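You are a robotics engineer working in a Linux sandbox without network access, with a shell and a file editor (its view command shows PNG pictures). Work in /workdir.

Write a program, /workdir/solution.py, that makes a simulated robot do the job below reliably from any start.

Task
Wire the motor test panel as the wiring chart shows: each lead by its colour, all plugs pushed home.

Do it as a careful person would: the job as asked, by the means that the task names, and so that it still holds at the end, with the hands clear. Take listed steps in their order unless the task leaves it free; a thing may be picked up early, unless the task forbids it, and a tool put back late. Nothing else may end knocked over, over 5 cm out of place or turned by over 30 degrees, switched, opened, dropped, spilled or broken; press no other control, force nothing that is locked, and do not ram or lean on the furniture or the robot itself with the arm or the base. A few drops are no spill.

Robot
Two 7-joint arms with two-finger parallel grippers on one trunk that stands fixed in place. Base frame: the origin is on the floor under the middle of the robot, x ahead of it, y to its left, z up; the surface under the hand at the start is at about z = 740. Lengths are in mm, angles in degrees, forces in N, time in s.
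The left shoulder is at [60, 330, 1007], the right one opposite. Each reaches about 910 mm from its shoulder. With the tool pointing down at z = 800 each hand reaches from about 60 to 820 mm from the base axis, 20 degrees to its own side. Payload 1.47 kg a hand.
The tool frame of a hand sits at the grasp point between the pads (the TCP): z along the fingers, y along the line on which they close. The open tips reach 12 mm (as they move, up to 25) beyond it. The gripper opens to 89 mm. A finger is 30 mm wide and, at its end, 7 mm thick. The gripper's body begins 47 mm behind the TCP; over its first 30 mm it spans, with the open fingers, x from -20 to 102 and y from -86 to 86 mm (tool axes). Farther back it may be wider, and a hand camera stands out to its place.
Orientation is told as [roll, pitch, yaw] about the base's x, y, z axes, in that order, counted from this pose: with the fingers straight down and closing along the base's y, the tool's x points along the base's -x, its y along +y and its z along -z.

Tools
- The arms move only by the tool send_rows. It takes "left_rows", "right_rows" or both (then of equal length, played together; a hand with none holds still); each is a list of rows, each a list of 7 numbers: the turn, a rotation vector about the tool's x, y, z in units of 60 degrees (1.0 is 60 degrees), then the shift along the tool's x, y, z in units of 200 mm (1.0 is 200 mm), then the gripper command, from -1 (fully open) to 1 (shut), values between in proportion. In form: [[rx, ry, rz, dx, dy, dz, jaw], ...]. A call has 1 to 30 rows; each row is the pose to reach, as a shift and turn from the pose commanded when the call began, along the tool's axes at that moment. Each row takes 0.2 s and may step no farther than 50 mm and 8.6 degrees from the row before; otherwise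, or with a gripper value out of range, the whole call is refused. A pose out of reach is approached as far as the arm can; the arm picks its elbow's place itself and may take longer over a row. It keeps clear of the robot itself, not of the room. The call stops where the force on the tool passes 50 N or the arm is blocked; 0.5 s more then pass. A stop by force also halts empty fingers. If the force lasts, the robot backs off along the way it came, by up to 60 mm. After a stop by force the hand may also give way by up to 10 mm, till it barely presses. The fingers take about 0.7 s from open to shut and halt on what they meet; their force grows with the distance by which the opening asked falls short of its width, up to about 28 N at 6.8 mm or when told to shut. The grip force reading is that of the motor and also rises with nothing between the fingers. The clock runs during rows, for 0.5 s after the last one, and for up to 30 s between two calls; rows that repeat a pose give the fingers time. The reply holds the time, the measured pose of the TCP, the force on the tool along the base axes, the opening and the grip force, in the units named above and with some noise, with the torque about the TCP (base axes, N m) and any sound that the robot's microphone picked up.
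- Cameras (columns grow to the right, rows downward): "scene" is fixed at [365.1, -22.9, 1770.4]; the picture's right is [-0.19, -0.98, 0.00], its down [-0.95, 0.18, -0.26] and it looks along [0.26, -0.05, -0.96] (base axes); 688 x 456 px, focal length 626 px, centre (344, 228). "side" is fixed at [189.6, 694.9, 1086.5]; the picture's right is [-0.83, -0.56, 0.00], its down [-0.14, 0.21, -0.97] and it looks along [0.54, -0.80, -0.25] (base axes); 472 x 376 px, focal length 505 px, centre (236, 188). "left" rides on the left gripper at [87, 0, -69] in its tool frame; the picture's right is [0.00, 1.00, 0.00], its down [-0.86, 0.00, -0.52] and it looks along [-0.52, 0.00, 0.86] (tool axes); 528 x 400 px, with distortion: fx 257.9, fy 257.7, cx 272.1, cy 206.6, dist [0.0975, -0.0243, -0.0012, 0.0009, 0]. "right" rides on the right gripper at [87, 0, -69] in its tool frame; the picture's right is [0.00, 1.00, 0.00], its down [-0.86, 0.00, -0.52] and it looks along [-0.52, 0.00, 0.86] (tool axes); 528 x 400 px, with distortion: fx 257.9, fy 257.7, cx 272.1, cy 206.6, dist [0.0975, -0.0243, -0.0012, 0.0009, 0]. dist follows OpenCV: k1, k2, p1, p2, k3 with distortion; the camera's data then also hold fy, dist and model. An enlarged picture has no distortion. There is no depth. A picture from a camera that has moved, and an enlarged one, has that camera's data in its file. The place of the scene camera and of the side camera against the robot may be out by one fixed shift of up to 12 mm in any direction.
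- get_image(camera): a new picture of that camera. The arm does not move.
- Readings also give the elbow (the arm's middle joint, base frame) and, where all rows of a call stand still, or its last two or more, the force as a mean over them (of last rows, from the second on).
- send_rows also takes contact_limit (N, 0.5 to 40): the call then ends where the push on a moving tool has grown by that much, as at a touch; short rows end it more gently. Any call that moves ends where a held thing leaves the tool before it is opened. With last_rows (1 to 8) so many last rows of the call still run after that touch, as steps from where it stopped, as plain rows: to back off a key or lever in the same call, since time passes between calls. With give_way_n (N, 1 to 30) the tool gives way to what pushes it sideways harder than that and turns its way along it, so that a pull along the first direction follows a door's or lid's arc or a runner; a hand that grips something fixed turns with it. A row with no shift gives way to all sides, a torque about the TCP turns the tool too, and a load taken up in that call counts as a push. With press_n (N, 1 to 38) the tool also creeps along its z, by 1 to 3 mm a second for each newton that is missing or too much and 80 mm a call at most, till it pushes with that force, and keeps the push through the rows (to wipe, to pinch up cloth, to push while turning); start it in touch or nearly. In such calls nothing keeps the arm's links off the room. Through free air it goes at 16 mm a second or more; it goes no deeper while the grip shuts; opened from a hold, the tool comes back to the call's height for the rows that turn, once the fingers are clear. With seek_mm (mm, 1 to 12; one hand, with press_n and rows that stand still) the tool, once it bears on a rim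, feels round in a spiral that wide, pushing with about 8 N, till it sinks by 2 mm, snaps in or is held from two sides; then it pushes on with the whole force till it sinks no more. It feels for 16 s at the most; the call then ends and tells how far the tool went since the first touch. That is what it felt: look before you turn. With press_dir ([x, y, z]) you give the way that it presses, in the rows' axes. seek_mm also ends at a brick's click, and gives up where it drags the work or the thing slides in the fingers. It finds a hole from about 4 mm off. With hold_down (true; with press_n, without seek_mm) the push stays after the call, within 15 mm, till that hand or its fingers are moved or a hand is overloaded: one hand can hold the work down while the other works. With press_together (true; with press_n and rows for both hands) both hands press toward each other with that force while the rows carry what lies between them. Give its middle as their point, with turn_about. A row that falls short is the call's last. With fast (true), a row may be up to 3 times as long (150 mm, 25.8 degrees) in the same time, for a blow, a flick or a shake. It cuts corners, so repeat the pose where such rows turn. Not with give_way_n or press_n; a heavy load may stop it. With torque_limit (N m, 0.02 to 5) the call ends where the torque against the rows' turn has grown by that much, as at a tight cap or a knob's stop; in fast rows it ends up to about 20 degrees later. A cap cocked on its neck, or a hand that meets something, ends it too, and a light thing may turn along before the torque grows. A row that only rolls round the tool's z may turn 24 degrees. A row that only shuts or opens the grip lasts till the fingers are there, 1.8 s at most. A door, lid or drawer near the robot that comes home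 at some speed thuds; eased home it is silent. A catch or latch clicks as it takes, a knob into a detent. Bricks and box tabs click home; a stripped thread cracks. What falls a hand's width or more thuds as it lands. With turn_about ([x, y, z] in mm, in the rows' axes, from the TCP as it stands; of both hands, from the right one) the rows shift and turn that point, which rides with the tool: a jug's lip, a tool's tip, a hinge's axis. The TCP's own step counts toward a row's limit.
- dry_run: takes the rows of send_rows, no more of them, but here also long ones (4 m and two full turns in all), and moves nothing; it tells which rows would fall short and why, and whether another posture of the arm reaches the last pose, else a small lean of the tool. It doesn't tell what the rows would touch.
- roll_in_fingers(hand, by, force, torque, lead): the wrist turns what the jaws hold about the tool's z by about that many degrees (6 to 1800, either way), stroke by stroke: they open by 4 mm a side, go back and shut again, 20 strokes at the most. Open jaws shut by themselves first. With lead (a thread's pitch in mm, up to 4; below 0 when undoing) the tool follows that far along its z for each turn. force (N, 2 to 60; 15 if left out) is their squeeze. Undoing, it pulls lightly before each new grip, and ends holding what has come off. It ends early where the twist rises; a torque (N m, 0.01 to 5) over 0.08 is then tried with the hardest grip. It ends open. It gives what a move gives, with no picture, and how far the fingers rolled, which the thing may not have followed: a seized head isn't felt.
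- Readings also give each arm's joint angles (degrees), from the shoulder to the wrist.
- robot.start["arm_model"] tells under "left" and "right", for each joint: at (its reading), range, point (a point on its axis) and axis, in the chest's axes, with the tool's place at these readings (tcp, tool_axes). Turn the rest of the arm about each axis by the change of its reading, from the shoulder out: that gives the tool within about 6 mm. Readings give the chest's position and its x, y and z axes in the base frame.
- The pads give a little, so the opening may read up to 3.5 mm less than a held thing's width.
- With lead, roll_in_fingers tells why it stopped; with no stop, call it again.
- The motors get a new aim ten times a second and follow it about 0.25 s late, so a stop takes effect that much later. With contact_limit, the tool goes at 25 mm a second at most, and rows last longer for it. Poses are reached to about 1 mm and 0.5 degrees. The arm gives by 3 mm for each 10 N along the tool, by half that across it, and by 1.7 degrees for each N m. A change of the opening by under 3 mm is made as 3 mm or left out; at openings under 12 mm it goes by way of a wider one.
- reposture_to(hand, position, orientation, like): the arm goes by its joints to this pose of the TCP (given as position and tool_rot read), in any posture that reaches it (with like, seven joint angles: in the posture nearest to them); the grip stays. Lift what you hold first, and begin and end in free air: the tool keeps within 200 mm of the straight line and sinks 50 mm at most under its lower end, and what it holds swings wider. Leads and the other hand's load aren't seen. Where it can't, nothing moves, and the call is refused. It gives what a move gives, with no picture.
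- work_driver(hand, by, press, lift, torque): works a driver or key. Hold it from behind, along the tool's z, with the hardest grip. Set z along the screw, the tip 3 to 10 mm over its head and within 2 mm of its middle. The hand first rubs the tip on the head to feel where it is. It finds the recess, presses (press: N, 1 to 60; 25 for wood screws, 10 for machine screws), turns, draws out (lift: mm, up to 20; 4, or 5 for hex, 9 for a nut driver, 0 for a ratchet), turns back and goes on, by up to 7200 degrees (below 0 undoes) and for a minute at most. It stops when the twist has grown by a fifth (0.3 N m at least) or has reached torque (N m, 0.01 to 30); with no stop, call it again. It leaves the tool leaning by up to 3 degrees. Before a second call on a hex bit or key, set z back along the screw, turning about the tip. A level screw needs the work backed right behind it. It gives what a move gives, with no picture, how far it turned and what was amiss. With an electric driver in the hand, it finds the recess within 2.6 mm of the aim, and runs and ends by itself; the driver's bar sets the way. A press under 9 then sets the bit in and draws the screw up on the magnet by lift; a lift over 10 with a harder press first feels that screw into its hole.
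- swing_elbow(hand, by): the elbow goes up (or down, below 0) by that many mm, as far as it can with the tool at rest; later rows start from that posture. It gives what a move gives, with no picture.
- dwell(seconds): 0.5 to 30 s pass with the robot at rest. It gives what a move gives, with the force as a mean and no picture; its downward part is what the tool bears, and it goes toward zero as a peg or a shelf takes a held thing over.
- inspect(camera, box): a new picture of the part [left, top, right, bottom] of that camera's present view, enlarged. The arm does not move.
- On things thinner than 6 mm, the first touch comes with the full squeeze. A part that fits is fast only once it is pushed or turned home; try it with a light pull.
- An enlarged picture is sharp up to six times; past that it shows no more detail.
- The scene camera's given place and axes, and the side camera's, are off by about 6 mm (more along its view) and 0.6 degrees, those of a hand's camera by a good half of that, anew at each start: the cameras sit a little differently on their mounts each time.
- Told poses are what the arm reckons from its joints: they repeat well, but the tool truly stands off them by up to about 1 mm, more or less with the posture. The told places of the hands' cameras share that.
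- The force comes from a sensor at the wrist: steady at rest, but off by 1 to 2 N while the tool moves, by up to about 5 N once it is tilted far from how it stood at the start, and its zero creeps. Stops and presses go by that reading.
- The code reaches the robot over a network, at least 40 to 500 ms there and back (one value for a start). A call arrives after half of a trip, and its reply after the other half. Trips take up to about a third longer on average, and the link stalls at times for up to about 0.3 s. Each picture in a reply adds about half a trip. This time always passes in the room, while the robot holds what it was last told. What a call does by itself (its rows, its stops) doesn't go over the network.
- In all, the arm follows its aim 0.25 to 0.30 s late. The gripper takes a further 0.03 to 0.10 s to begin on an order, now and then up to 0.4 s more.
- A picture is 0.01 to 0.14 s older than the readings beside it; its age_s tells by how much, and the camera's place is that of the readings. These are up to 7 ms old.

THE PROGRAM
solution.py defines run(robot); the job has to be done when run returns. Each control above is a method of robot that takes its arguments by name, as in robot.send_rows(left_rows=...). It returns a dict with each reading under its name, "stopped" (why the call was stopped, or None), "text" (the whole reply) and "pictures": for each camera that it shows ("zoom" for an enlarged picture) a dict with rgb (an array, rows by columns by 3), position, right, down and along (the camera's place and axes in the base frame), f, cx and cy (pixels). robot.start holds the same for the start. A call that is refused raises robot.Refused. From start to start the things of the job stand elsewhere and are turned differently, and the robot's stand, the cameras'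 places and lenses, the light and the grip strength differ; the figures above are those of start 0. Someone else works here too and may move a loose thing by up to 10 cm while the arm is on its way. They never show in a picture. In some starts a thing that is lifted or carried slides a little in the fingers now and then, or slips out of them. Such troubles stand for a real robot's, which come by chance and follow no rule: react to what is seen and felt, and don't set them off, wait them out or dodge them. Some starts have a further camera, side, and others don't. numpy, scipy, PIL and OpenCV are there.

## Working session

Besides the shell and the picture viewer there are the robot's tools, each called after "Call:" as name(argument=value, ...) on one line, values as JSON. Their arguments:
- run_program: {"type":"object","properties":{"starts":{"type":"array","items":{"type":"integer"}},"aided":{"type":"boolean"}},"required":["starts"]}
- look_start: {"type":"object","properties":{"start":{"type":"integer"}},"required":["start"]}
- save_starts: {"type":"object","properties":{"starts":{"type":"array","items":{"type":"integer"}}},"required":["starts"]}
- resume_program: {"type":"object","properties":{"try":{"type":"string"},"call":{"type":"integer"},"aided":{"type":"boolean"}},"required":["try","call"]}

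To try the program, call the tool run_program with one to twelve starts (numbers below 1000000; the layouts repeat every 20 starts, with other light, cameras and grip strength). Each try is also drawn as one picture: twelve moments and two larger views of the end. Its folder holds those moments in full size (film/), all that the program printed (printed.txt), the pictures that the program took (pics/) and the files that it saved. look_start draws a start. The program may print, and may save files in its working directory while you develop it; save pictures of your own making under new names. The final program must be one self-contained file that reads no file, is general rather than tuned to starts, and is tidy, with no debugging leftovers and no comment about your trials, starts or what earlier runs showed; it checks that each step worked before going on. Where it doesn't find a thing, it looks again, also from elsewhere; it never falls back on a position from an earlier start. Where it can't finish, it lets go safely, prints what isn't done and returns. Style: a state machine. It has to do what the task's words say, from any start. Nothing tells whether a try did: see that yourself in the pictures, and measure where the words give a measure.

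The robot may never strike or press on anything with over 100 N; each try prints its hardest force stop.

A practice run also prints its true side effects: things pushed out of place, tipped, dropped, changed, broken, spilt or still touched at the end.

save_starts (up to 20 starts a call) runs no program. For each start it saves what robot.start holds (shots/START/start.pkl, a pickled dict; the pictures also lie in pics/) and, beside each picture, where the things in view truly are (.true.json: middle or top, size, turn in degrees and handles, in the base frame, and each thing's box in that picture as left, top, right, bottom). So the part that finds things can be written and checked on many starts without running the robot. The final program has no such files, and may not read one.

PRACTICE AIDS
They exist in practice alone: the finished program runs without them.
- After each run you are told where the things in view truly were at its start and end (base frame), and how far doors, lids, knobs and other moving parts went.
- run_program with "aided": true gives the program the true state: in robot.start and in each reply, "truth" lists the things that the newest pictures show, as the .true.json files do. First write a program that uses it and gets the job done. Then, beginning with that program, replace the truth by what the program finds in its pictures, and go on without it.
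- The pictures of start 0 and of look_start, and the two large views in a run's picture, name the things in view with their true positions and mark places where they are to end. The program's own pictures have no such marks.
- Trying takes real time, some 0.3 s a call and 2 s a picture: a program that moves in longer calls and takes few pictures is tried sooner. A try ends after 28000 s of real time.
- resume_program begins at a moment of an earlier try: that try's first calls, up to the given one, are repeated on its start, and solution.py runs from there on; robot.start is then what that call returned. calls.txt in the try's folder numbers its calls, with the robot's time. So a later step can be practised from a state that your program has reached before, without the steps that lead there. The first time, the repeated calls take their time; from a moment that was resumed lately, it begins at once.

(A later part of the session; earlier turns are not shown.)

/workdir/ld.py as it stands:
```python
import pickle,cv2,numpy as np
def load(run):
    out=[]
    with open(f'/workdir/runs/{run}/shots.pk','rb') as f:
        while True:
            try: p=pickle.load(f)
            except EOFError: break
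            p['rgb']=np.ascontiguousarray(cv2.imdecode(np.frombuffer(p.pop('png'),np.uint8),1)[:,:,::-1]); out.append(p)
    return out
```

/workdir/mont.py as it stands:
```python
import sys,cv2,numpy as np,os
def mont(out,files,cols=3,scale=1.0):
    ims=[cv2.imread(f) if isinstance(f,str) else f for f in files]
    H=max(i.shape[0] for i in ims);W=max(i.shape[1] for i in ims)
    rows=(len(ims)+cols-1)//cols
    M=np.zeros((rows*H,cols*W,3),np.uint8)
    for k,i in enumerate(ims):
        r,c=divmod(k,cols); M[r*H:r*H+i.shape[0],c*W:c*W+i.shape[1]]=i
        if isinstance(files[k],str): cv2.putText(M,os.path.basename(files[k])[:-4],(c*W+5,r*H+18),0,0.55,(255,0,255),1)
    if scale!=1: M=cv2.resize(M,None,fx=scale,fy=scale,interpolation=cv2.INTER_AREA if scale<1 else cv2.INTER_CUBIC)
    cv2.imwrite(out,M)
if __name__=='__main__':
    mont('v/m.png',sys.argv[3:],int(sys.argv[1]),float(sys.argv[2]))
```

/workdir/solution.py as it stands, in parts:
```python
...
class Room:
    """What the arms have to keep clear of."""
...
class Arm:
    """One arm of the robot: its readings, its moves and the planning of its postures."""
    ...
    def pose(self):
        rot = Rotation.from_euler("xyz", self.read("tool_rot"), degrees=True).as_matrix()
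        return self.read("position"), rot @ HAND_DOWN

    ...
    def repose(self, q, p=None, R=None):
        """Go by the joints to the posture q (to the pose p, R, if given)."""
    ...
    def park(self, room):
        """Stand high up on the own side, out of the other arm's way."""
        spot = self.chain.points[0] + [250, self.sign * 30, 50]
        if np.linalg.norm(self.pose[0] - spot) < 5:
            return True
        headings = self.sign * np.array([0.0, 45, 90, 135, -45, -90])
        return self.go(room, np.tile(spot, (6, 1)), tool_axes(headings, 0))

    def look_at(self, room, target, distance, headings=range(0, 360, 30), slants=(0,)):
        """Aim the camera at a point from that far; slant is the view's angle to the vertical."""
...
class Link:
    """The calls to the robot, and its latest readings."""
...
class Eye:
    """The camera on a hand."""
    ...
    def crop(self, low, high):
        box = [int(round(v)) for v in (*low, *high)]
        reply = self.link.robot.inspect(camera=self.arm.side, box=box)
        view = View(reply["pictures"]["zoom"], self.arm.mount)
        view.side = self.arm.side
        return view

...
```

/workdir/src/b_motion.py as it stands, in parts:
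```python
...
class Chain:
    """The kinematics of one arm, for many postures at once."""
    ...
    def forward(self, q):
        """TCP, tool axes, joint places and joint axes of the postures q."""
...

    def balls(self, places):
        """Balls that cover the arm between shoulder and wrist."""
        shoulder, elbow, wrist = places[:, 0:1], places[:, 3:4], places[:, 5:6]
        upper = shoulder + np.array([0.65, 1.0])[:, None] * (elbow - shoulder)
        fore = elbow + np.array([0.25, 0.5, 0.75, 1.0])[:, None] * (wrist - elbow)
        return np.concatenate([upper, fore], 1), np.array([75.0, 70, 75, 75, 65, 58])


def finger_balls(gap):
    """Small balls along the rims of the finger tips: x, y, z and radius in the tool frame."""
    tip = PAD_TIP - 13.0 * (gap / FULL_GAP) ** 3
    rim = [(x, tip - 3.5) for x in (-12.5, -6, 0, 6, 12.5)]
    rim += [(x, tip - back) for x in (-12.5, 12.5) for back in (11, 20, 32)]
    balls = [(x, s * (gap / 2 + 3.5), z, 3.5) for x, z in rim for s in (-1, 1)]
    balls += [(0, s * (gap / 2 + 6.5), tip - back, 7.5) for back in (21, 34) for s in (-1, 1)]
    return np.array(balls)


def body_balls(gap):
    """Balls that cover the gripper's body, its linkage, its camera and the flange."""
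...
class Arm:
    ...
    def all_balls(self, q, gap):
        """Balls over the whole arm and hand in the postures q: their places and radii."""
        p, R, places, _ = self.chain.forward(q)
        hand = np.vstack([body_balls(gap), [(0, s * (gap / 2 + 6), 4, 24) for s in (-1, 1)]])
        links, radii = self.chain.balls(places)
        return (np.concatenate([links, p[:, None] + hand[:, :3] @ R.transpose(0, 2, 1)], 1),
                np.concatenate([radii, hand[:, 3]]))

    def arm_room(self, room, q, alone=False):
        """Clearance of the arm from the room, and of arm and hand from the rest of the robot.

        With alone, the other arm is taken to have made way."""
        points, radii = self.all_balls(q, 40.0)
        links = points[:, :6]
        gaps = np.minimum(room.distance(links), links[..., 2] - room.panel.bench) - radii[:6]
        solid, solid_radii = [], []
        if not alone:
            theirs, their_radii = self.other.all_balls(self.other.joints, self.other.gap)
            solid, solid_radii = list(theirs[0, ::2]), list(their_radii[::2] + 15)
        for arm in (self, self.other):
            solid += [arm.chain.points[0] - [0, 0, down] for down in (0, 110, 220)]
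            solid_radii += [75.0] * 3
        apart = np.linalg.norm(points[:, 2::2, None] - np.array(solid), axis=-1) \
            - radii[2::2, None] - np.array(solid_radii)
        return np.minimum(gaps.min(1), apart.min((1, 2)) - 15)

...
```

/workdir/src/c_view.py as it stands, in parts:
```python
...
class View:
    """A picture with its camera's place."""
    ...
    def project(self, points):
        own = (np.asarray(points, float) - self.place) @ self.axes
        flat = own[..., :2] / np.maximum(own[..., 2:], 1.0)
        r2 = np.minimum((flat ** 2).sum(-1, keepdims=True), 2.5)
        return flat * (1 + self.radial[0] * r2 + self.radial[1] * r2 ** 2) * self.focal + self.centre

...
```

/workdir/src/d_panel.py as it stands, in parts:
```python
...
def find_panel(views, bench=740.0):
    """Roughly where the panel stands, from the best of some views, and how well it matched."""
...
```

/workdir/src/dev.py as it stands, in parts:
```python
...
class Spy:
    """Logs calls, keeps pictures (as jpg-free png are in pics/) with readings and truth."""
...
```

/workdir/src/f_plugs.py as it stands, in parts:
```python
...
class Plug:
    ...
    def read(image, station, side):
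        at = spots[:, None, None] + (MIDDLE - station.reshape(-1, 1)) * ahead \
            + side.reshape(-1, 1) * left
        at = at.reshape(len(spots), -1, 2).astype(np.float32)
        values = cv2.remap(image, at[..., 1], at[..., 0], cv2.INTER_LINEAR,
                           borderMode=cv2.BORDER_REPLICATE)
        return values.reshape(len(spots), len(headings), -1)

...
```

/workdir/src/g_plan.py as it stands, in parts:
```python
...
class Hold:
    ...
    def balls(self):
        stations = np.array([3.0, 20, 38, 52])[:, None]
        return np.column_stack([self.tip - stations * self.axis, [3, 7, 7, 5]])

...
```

View /workdir/runs/013_start7/film.png

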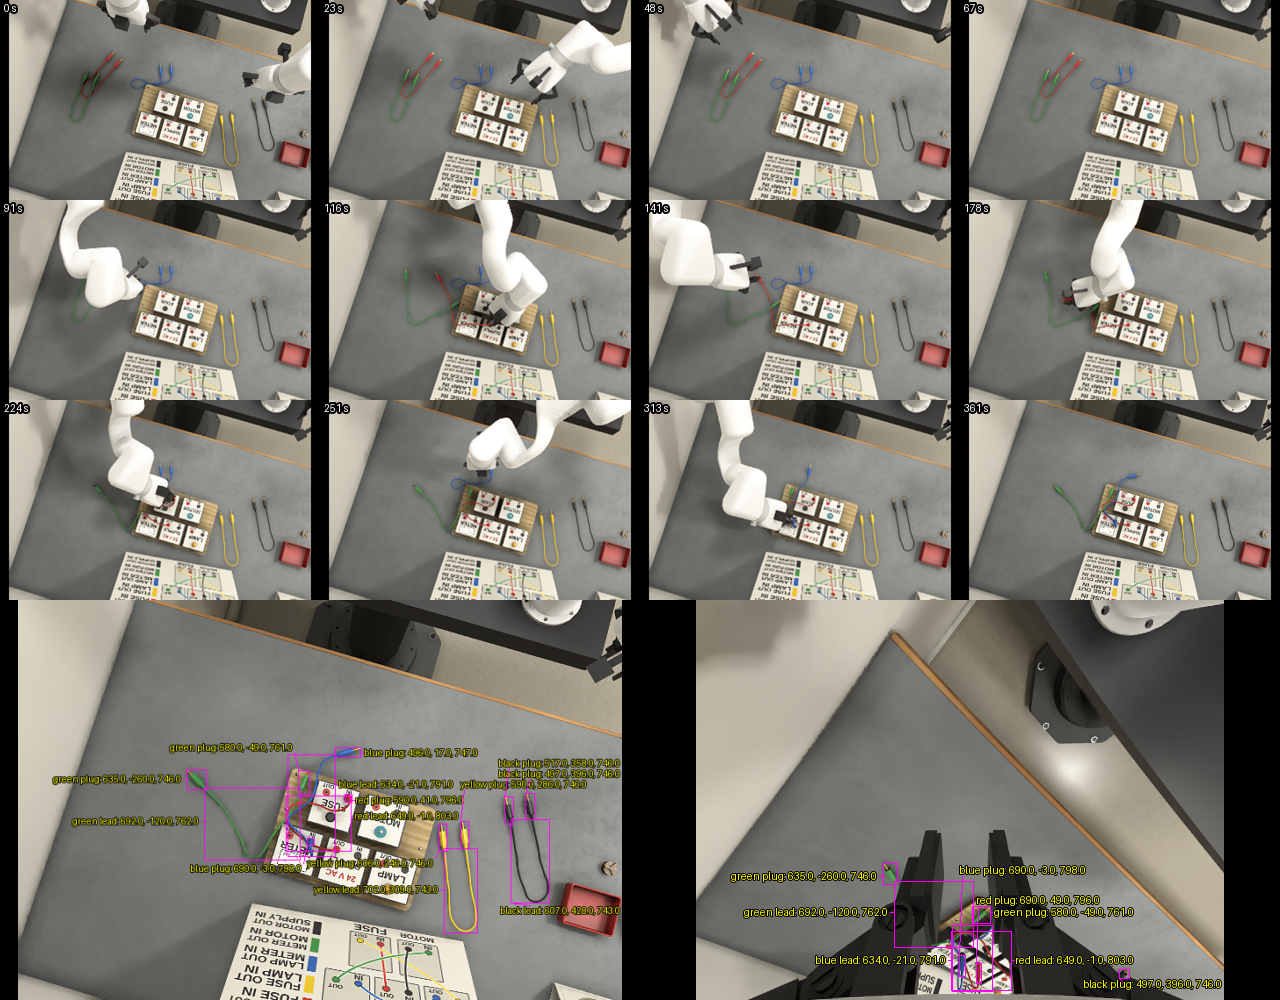

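```bash
cd /workdir && python3 mont.py 2 1.2 shots/7/pics/000_scene.png shots/7/pics/000_side.png shots/7/pics/000_right.png shots/7/pics/000_left.png; sed -n 1,8p runs/013_start7/log.txt | cut -c1-250; python3 - <<'E'
import pickle,numpy as np
for k in range(20):
    s=pickle.load(open(f'shots/{k}/start.pkl','rb'))
    print(k,s['right_elbow'],s['right_position'],s['left_elbow'],s['chest position'],np.round(s['chest axes'][0],3), list(s['pictures']))
s=pickle.load(open(f'shots/7/start.pkl','rb'))
print(s['arm_model']['right'])
E
```

```text
1 get_image {'camera': 'left'} []
2 get_image {'camera': 'right'} []
3 t=3.6 repo r [430.2, -183.4, 1063.3] [1.5, 1.4, -16.9] F[ 0.  -0.1 -0.1] g88.7 q[  40  -16  -17  117   -3   79 -139] el[  44 -364 1302] like_err 81  ['the right forearm leant on something, up to 24 N', 'stops so far: 1', 'stopped (right hand): the 
4 t=5.5 repo r [424.5, -203.2, 1064.6] [1.5, 2.0, -22.8] F[ 0.1 -0.1 -0.2] g88.7 q[  32  -18  -12  119   -1   79 -136] el[  30 -361 1301] like_err 42  ['the right forearm leant on something, up to 29 N', 'stops so far: 2', 'stopped (right hand): the 
5 t=6.8 repo r [408.4, -241.1, 1067.5] [1.4, 2.1, -35.3] F[ 0.1 -0.2 -0.1] g88.7 q[  25  -24  -10  123   -2   80 -128] el[   1 -368 1296] like_err 34  ['the right forearm leant on something, up to 43 N', 'stops so far: 3', 'stopped (right hand): the 
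6 t=9.1 repo l [524.5, 244.7, 1160.1] [-14.7, -8.8, 87.4] F[ 0.2 -1.1 -0.1] g88.7 q[ 88 -22 -56  99 -33  85 -61] el[ 100  412 1290] like_err 1  ['the right forearm leant on something, up to 16 N', 'stops so far: 3']
7 t=11.4 repo l [569.0, 136.3, 1141.2] [-21.1, 13.9, 161.3] F[ 0.1 -1.2  0.1] g88.7 q[ 70   7 -43  88 -19  78  14] el[ 119  272 1293] like_err 1  ['the right forearm leant on something, up to 19 N', 'stops so far: 3']
8 t=13.7 repo l [634.4, 67.3, 955.4] [0.0, 20.9, -119.8] F[ 0.7 -1.1  0.2] g88.7 q[ 51  36 -29  75  -5  71  89] el[ 210  182 1217] like_err 1  ['the right forearm leant on something, up to 17 N', 'stops so far: 3']
0 [29.9, -179.1, 1261.9] [431.6, -313.9, 1059.0] [58.9, 347.1, 1303.8] [0.1, -0.1, 1007.2] [1. 0. 0.] ['scene', 'right', 'left', 'side']
1 [33.9, -527.0, 1227.9] [363.3, -286.4, 1095.0] [80.7, 317.1, 1304.1] [0.1, -0.0, 1006.9] [1. 0. 0.] ['scene', 'right', 'left', 'side']
2 [70.9, -361.8, 1303.0] [438.2, -148.4, 1017.2] [22.8, 377.2, 1299.1] [-0.0, -0.1, 1006.9] [1. 0. 0.] ['scene', 'right', 'left', 'side']
3 [21.0, -424.0, 1286.9] [355.2, -164.2, 1090.9] [37.8, 405.1, 1294.1] [0.3, -0.0, 1006.9] [1. 0. 0.] ['scene', 'right', 'left', 'side']
4 [44.9, -504.9, 1246.9] [385.8, -255.7, 1055.6] [82.1, 315.8, 1303.2] [0.0, -0.0, 1006.9] [1. 0. 0.] ['scene', 'right', 'left', 'side']
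5 [23.1, -414.1, 1290.1] [405.0, -223.5, 1041.6] [70.1, 336.0, 1304.0] [-0.0, -0.0, 1007.1] [1. 0. 0.] ['scene', 'right', 'left', 'side']
6 [41.0, -400.1, 1295.9] [416.9, -200.5, 1018.0] [79.0, 353.1, 1303.0] [-0.0, -0.1, 1006.9] [1. 0. 0.] ['scene', 'right', 'left', 'side']
7 [68.1, -360.0, 1303.0] [438.5, -146.9, 1060.2] [161.2, 522.9, 1210.0] [0.1, 0.1, 1006.9] [1. 0. 0.] ['scene', 'right', 'left', 'side']
8 [50.1, -393.0, 1298.1] [423.8, -185.6, 1056.2] [40.1, 408.1, 1294.0] [0.2, 0.1, 1007.0] [1. 0. 0.] ['scene', 'right', 'left', 'side']
9 [36.9, -405.0, 1294.1] [414.5, -206.0, 1020.4] [87.9, 404.0, 1293.9] [0.0, 0.1, 1007.0] [1. 0. 0.] ['scene', 'right', 'left', 'side']
10 [89.1, -421.9, 1289.0] [431.3, -168.2, 1018.0] [85.8, 429.9, 1285.9] [-0.1, -0.0, 1007.1] [1. 0. 0.] ['scene', 'right', 'left', 'side']
11 [38.1, -360.0, 1302.0] [425.6, -181.8, 1033.0] [78.9, 380.9, 1300.2] [-0.1, -0.0, 1006.9] [1. 0. 0.] ['scene', 'right', 'left', 'side']
12 [74.0, -430.1, 1287.2] [485.8, -318.8, 1024.3] [96.0, 310.9, 1302.0] [0.0, 0.0, 1007.0] [1. 0. 0.] ['scene', 'right', 'left', 'side']
13 [51.8, -393.9, 1298.1] [423.8, -185.2, 1081.0] [39.1, 365.1, 1302.1] [-0.0, -0.2, 1007.1] [1. 0. 0.] ['scene', 'right', 'left', 'side']
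14 [70.2, -468.0, 1270.0] [409.8, -214.2, 1068.1] [72.1, 345.9, 1303.9] [0.0, -0.1, 1006.8] [1. 0. 0.] ['scene', 'right', 'left', 'side']
15 [89.1, -421.0, 1288.8] [431.9, -166.7, 1032.8] [28.9, 381.1, 1298.9] [-0.1, -0.1, 1007.0] [1. 0. 0.] ['scene', 'right', 'left', 'side']
16 [22.8, -355.0, 1301.1] [419.0, -196.1, 1036.5] [29.2, 417.9, 1289.9] [-0.1, 0.0, 1007.0] [1. 0. 0.] ['scene', 'right', 'left', 'side']
17 [1.0, -365.9, 1296.0] [363.9, -144.7, 1081.8] [22.2, 416.0, 1290.1] [0.0, 0.1, 1007.1] [1. 0. 0.] ['scene', 'right', 'left', 'side']
18 [50.1, -360.1, 1303.1] [429.4, -173.0, 1000.5] [86.9, 438.0, 1283.0] [0.1, -0.0, 1007.1] [1. 0. 0.] ['scene', 'right', 'left', 'side']
19 [64.0, -364.7, 1303.0] [435.6, -156.7, 1027.4] [21.0, 380.0, 1298.0] [-0.2, 0.0, 1007.0] [1. 0. 0.] ['scene', 'right', 'left', 'side']
{'at': [56.12, -12.99, -26.96, 113.74, -5.97, 77.94, -149.01], 'range': [[-175.0, 175.0], [-116.0, 118.0], [-175.0, 175.0], [-3.0, 181.0], [-175.0, 175.0], [-95.0, 178.0], [-175.0, 175.0]], 'point': [[60.0, -330.0, 0.0], [60.0, -330.0, 0.0], [23.3, -384.7, 285.5], [68.5, -360.1, 296.0], [373.5, -186.1, 299.8], [373.5, -186.1, 299.8], [438.6, -147.0, 202.8]], 'axis': [[0.0, 0.0, 1.0], [-0.8303, 0.5574, 0.0], [-0.1253, -0.1866, 0.9744], [-0.4938, 0.8636, 0.1019], [0.8381, 0.5039, -0.2089], [-0.5152, 0.8571, 0.0002], [-0.0001, 0.0002, -1.0]], 'slides': [False, False, False, False, False, False, False], 'tcp': [438.6, -146.9, 53.0], 'tool_axes': [[-1.0, -0.0003, 0.0001], [-0.0003, 1.0, 0.0002], [-0.0001, 0.0002, -1.0]]}
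```

View /workdir/v/m.png

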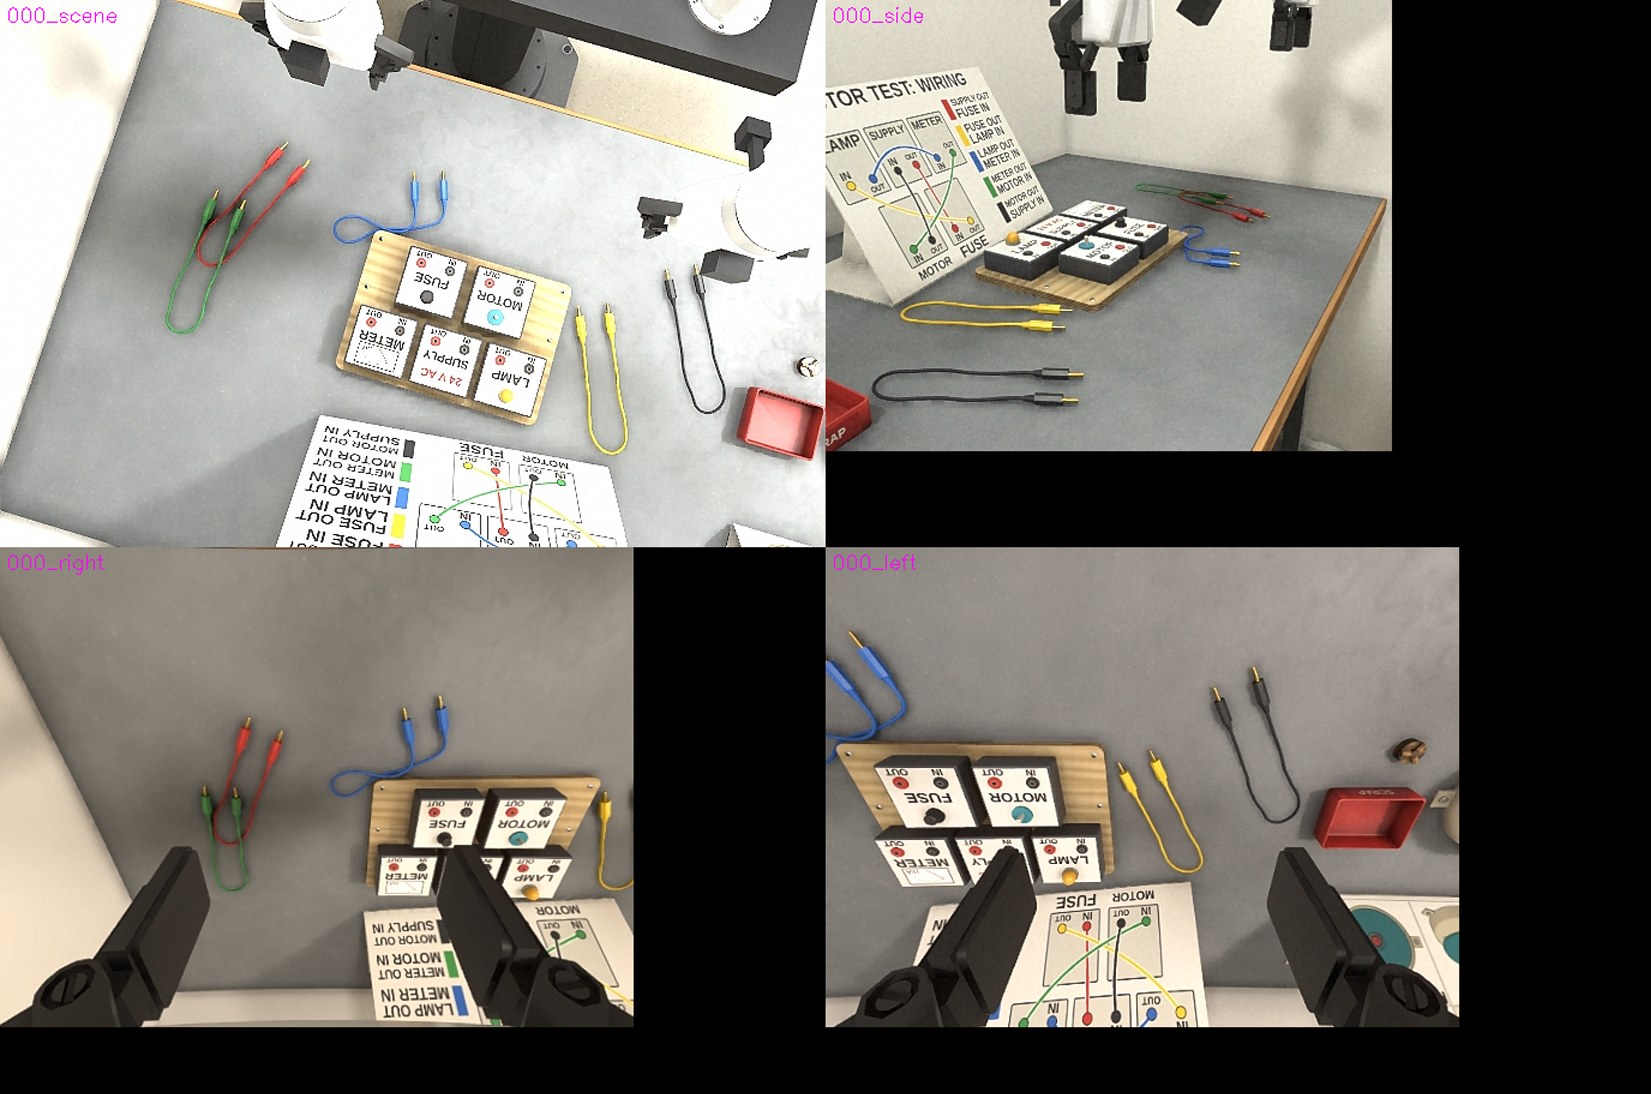

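```bash
cd /workdir && cat > t1.py <<'E'
exec(open('common.py').read())
st=pickle.load(open('shots/7/start.pkl','rb'))
ch=Chain(st,'right')
for q,ey in (([56,-13,-27,113.7,-6,78,-149],-360),([40,-16,-17,117,-3,79,-139],-364),([32,-18,-12,119,-1,79,-136],-361),([25,-24,-10,123,-2,80,-128],-368),([-8,57,18,66,11,107,-149],-354),([-14,39,21,77,9,102,-148],-363),([-16,29,21,82,9,100,-147],-362)):
    p,R,pl,ax=ch.forward(np.radians(q)); print(ey,pl[0,3],ax[0,3],pl[0,5])
def hit(v,uv,z):
    d=v.axes@np.array([*((np.array(uv)-v.centre)/v.focal),1]); return v.place+d*(z-v.place[2])/d[2]
v=View(st['pictures']['scene'])
for uv in((172/1.2,2/1.2),(5/1.2,495/1.2),(100/1.2,210/1.2)): print(hit(v,uv,740))
E
python3 t1.py; python3 mont.py 4 0.6 runs/011_start13/film/* 
```

```text
-360 [  68.53 -360.09 1302.89] [-0.49  0.86  0.1 ] [ 374.02 -186.96 1306.97]
-364 [  45.1  -362.56 1302.37] [-0.4   0.91  0.08] [ 366.97 -222.29 1308.96]
-361 [  30.55 -361.27 1301.41] [-0.35  0.93  0.06] [ 359.39 -238.36 1309.82]
-368 [  -1.22 -368.59 1295.58] [-0.27  0.96  0.07] [ 336.38 -274.21 1316.47]
-354 [ 332.61 -351.81 1124.58] [-0.03  0.97  0.26] [ 663.52 -310.43 1014.56]
-363 [ 280.52 -365.46 1203.73] [-0.04  0.97  0.23] [ 623.75 -334.14 1136.43]
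-362 [ 243.04 -362.78 1239.38] [-0.04  0.98  0.17] [ 591.19 -340.11 1199.52]
[ 304.44 -482.57  740.  ]
[1068.28 -478.13  740.  ]
[ 639.47 -482.82  740.  ]
```

View /workdir/v/m.png

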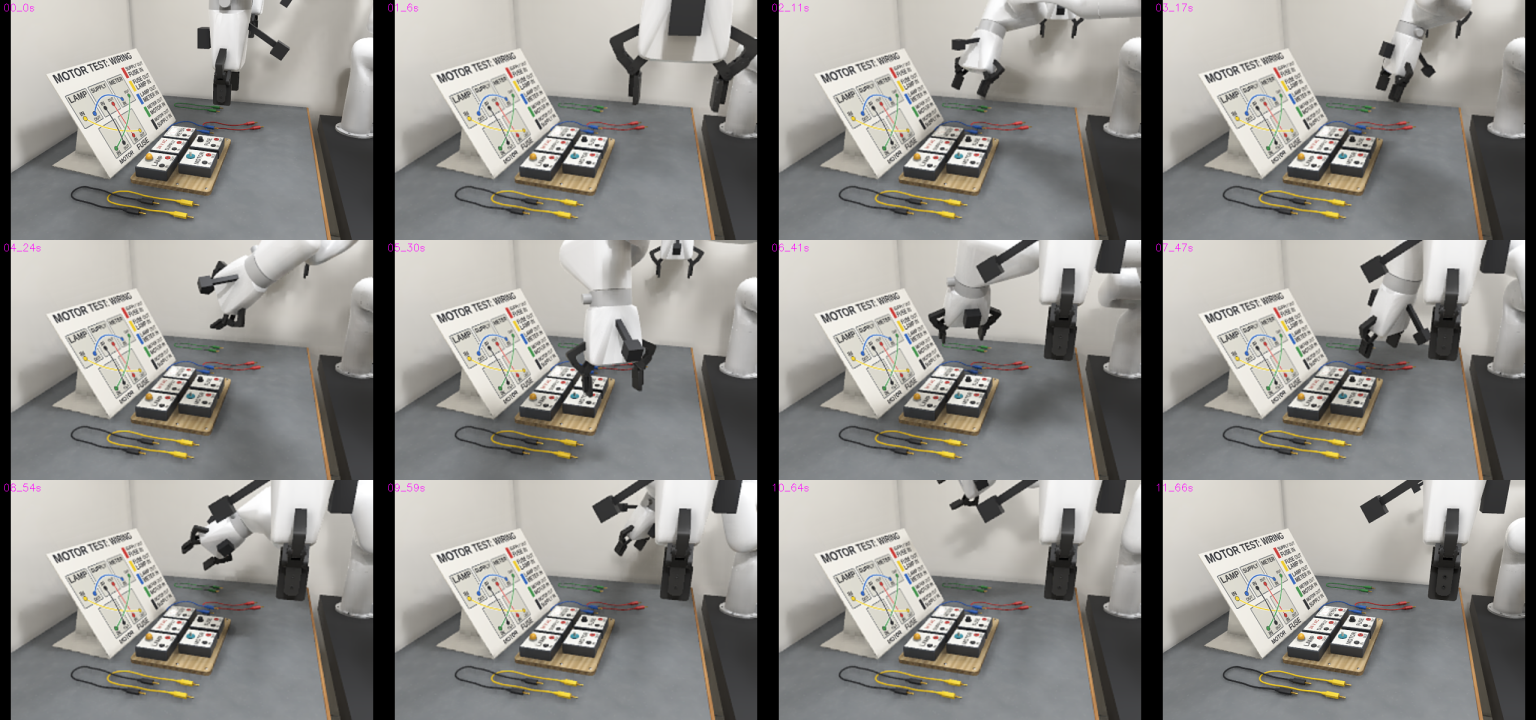

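```bash
cd /workdir && cat > src/x_arm.py <<'E'
def run(robot):
    robot=Spy(robot); link=Link(robot)
    L,R=Arm(link,'left'),Arm(link,'right'); L.other,R.other=R,L
    panel=find_panel([View(p) for p in link.last['pictures'].values()])[0]; room=Room(panel); print(panel.pose)
    E=Eye(L)
    for q in ([25,45,0,75,0,40,0],[40,30,0,60,0,40,90]):
        L.park(room)
        print(R.repose(np.radians(q)),R.pose[0],np.degrees(R.joints))
        pl=R.chain.forward(R.joints)[2][0]; print(pl)
        robot.get_image(camera='scene')
        mid=(pl[3]+pl[5])/2
        for hs,sl in (((60,90,120),(80,70)),((90,120,150),(40,50))):
            if L.look_at(room,mid,430,hs,sl): E.crop([0,0],E.size)
E
cat src/[a-c]_*.py src/d_*.py src/[e-w]_*.py src/dev.py src/x_arm.py > solution.py; python3 - <<'E'
exec(open('/workdir/common.py').read())
for k in range(20):
    st=pickle.load(open(f'/workdir/shots/{k}/start.pkl','rb')); print(k,find_panel([View(p) for p in st['pictures'].values()])[0].pose, st['pictures']['scene']['position'])
E
```

```text
0 [642. -27. 785.   0.] [ 365.1  -22.9 1770.4]
1 [546. -81. 785.   0.] [ 663.  -145.2 1749.7]
2 [543.  69. 785.   0.] [ 787.4  266.4 1751.2]
3 [540.  27. 785.   0.] [ 674.9   21.2 1775.1]
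4 [591. -78. 785.   0.] [ 340.8   55.4 1743.4]
5 [543.  18. 785.   0.] [ 667.  -150.2 1752.1]
6 [543.  24. 785.   0.] [ 818.2  -80.3 1731. ]
7 [639.  75. 785.   0.] [ 691.5   15.6 1795.4]
8 [546.  18. 785.   0.] [ 596.   -96.1 1748.7]
9 [591.  24. 785.   0.] [ 485.7  -46.4 1750.5]
10 [540.  24. 785.   0.] [ 620.9  -82.4 1768. ]
11 [597.  78. 785.   0.] [ 845.3 -182.7 1712.2]
12 [540. -30. 785.   0.] [ 802.1  -41.6 1736.3]
13 [546.  24. 785.   0.] [ 327.4  756.9 1170.1]
14 [594. -27. 785.   0.] [ 738.2 -146.5 1754.2]
15 [540.  24. 785.   0.] [ 669.4  -64.4 1767.8]
16 [537.  78. 785.   0.] [ 418.3   52.8 1813.4]
17 [630.  69. 785.   0.] [ 328.1  -29.4 1732.5]
18 [597.  72. 785.   0.] [ 450.8  122.1 1761.7]
19 [594.  69. 785.   0.] [ 310.9 -203.4 1744.5]
```

Call:
run_program(starts=[1])

```text
start 1: the program ran to its end; ended at 23 s after 14 calls; force stops 0; side effects: none; picture: runs/015_start1/film.png
truly, at the start (base frame, mm): red lead middle [462.0, -313.0, 743.0]; red plug middle [368.0, -245.0, 746.0], turned -114.0 degrees; red plug middle [353.0, -286.0, 746.0], turned -115.0 degrees; yellow lead middle [462.0, 75.0, 747.0]; yellow plug middle [398.0, 59.0, 746.0], turned -118.0 degrees; yellow plug middle [378.0, 21.0, 746.0], turned -118.0 degrees; blue lead middle [667.0, -254.0, 743.0]; blue plug middle [552.0, -257.0, 746.0], turned -78.0 degrees; blue plug middle [562.0, -299.0, 746.0], turned -77.0 degrees; green lead middle [539.0, -320.0, 744.0]; green plug middle [428.0, -345.0, 746.0], turned -65.0 degrees; green plug middle [447.0, -391.0, 746.0], turned -58.0 degrees; black lead middle [528.0, 115.0, 743.0]; black plug middle [429.0, 172.0, 746.0], turned -109.0 degrees; black plug middle [415.0, 131.0, 746.0], turned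 -109.0 degrees; red scrap tray middle [562.0, 405.0, 755.0], turned -90.0 degrees
truly, at the end (base frame, mm): red lead middle [462.0, -313.0, 743.0]; red plug middle [368.0, -245.0, 746.0], turned -114.0 degrees; red plug middle [353.0, -286.0, 746.0], turned -115.0 degrees; yellow lead middle [462.0, 75.0, 747.0]; yellow plug middle [398.0, 59.0, 746.0], turned -118.0 degrees; yellow plug middle [378.0, 21.0, 746.0], turned -118.0 degrees; blue lead middle [667.0, -254.0, 743.0]; blue plug middle [552.0, -257.0, 746.0], turned -78.0 degrees; blue plug middle [562.0, -299.0, 746.0], turned -77.0 degrees; green lead middle [539.0, -320.0, 744.0]; green plug middle [428.0, -345.0, 746.0], turned -65.0 degrees; green plug middle [447.0, -391.0, 746.0], turned -58.0 degrees; black lead middle [528.0, 115.0, 743.0]; black plug middle [429.0, 172.0, 746.0], turned -109.0 degrees; black plug middle [415.0, 131.0, 746.0], turned -109.0 degrees
[546. -81. 785.   0.]
True [726.9 -19.4 867. ] [24.9 45.2  0.1 74.6  0.  40.4 -0.3]
[[  60.2 -330.  1006.9]
 [  60.2 -330.  1006.9]
 [ 248.7 -242.3 1213.4]
 [ 282.3 -226.7 1176.1]
 [ 586.5  -84.7 1073.1]
 [ 586.5  -84.7 1073.1]
 [ 681.1  -40.5 1007.6]]
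True [ 651.5  166.8 1212. ] [40.2 30.1 -0.4 59.7  0.6 40.2 89.7]
[[  60.2 -330.  1006.9]
 [  60.2 -330.  1006.9]
 [ 172.4 -235.1 1260.4]
 [ 207.4 -206.  1234.1]
 [ 469.8   13.6 1312.8]
 [ 469.8   13.6 1312.8]
 [ 564.3   92.6 1308.6]]
```

```bash
cd /workdir && cat > t1.py <<'E'
exec(open('common.py').read())
st=pickle.load(open('shots/1/start.pkl','rb')); ch=Chain(st,'right'); ims=[]
for s in load('015_start1')[2:]:
    v=View(s); im=v.rgb[:,:,::-1].copy(); q=np.radians(s['read']['right_joint angles'])
    p,R,pl,ax=ch.forward(q); pts,rad=ch.balls(pl)
    for c,r in zip(pts[0],rad):
        d=(c-v.place)@v.axes[:,2]; uv=v.project(c)
        if d>50: cv2.circle(im,tuple(np.int32(uv).tolist()),int(r/d*v.focal[0]),(0,0,255),1)
    for j in (3,5):
        for t in range(-120,121,40): cv2.circle(im,tuple(np.int32(v.project(pl[0,j]+t*ax[0,j])).tolist()),2,(255,0,0) if t<0 else (0,200,0),-1)
    ims.append(im)
mont('v/m.png',ims,3,0.9)
E
python3 t1.py
```

```text
(no output)
```

View /workdir/v/m.png

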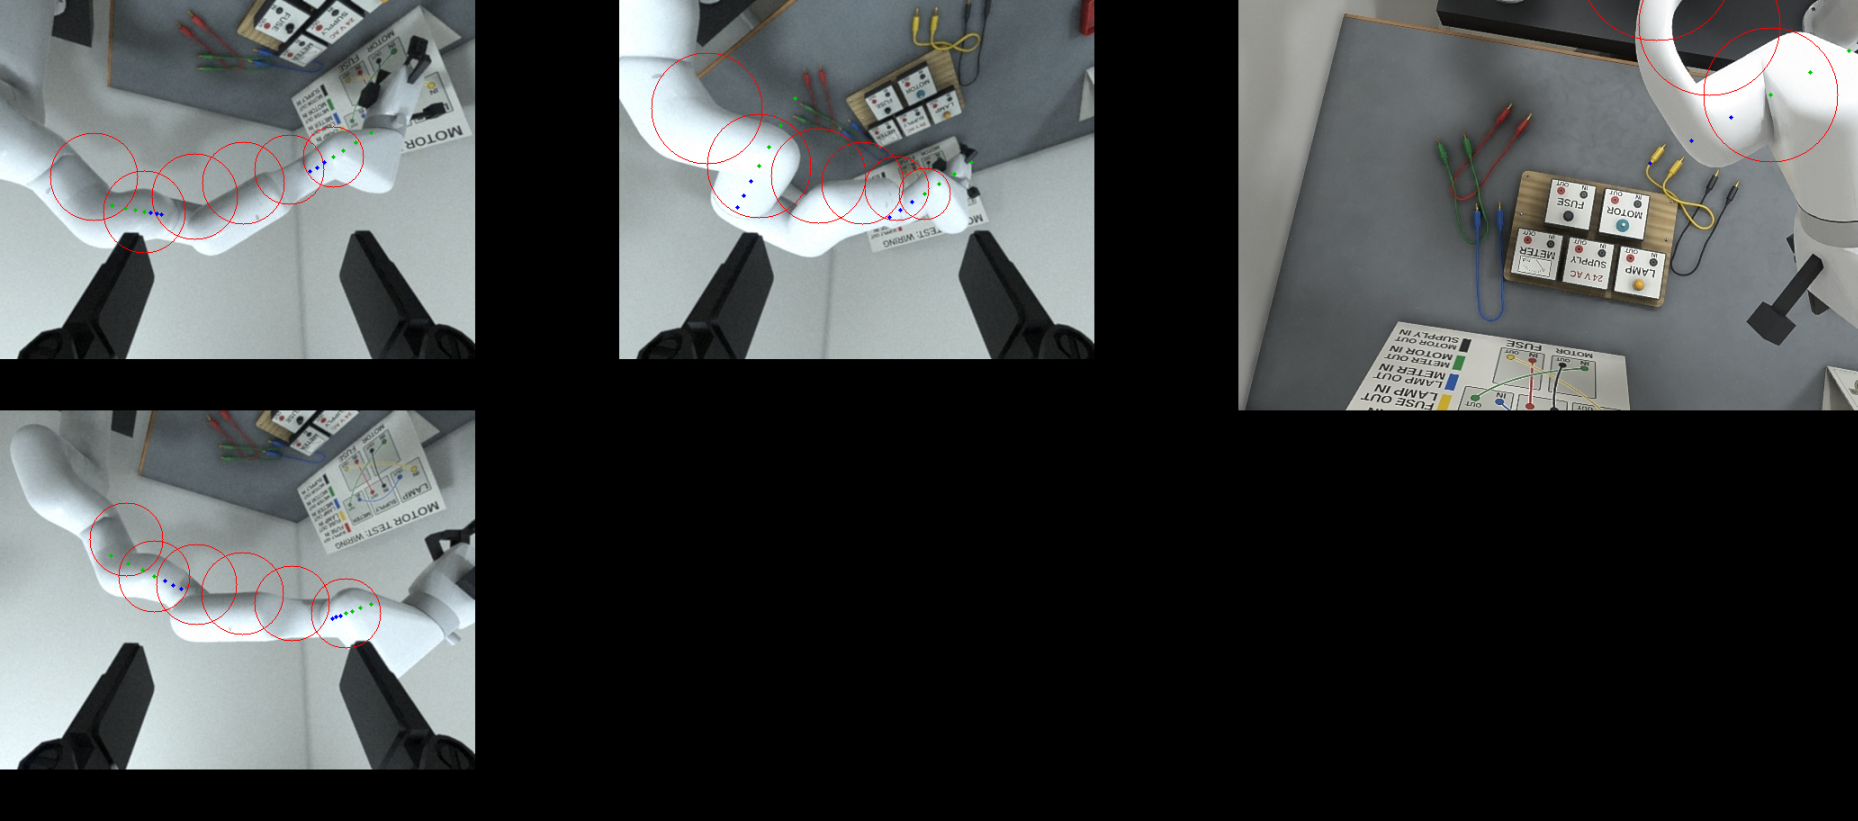

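```bash
cd /workdir && python3 - <<'E'
s=open('src/b_motion.py').read()
a=s.index('    def balls(self, places):'); b=s.index('def finger_balls')
s=s[:a]+'''    def balls(self, places, axes):
        """Balls that cover the arm between shoulder and wrist: their places and radii."""
        shoulder, top, elbow, wrist = places[:, [0, 2, 3, 5]].transpose(1, 0, 2)
        hinge, fore, bend = axes[:, 3], axes[:, 4], axes[:, 5]
        points = [0.3 * shoulder + 0.7 * top, elbow, elbow - 72 * hinge,
                  wrist - 262 * fore - 55 * hinge, wrist - 175 * fore - 10 * hinge,
                  wrist - 95 * fore - 22 * bend, wrist - 52 * bend, wrist]
        return np.stack(points, 1), np.array([58.0, 56, 52, 52, 55, 56, 50, 55])


'''+s[b:]
s=s.replace('''        p, R, places, _ = self.chain.forward(q)
        hand = np.vstack([body_balls(gap), [(0, s''','''        p, R, places, axes = self.chain.forward(q)
        hand = np.vstack([body_balls(gap), [(0, s''').replace("self.chain.balls(places)","self.chain.balls(places, axes)")
s=s.replace("links = points[:, :6]","links = points[:, :8]").replace("- radii[:6]","- radii[:8]")
open('src/b_motion.py','w').write(s)
E
sed -i 's/ch.balls(pl)/ch.balls(pl,ax)/; s/0.9)/1.2)/; s/ims,3/ims,2/' t1.py; python3 t1.py
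```

```text
(no output)
```

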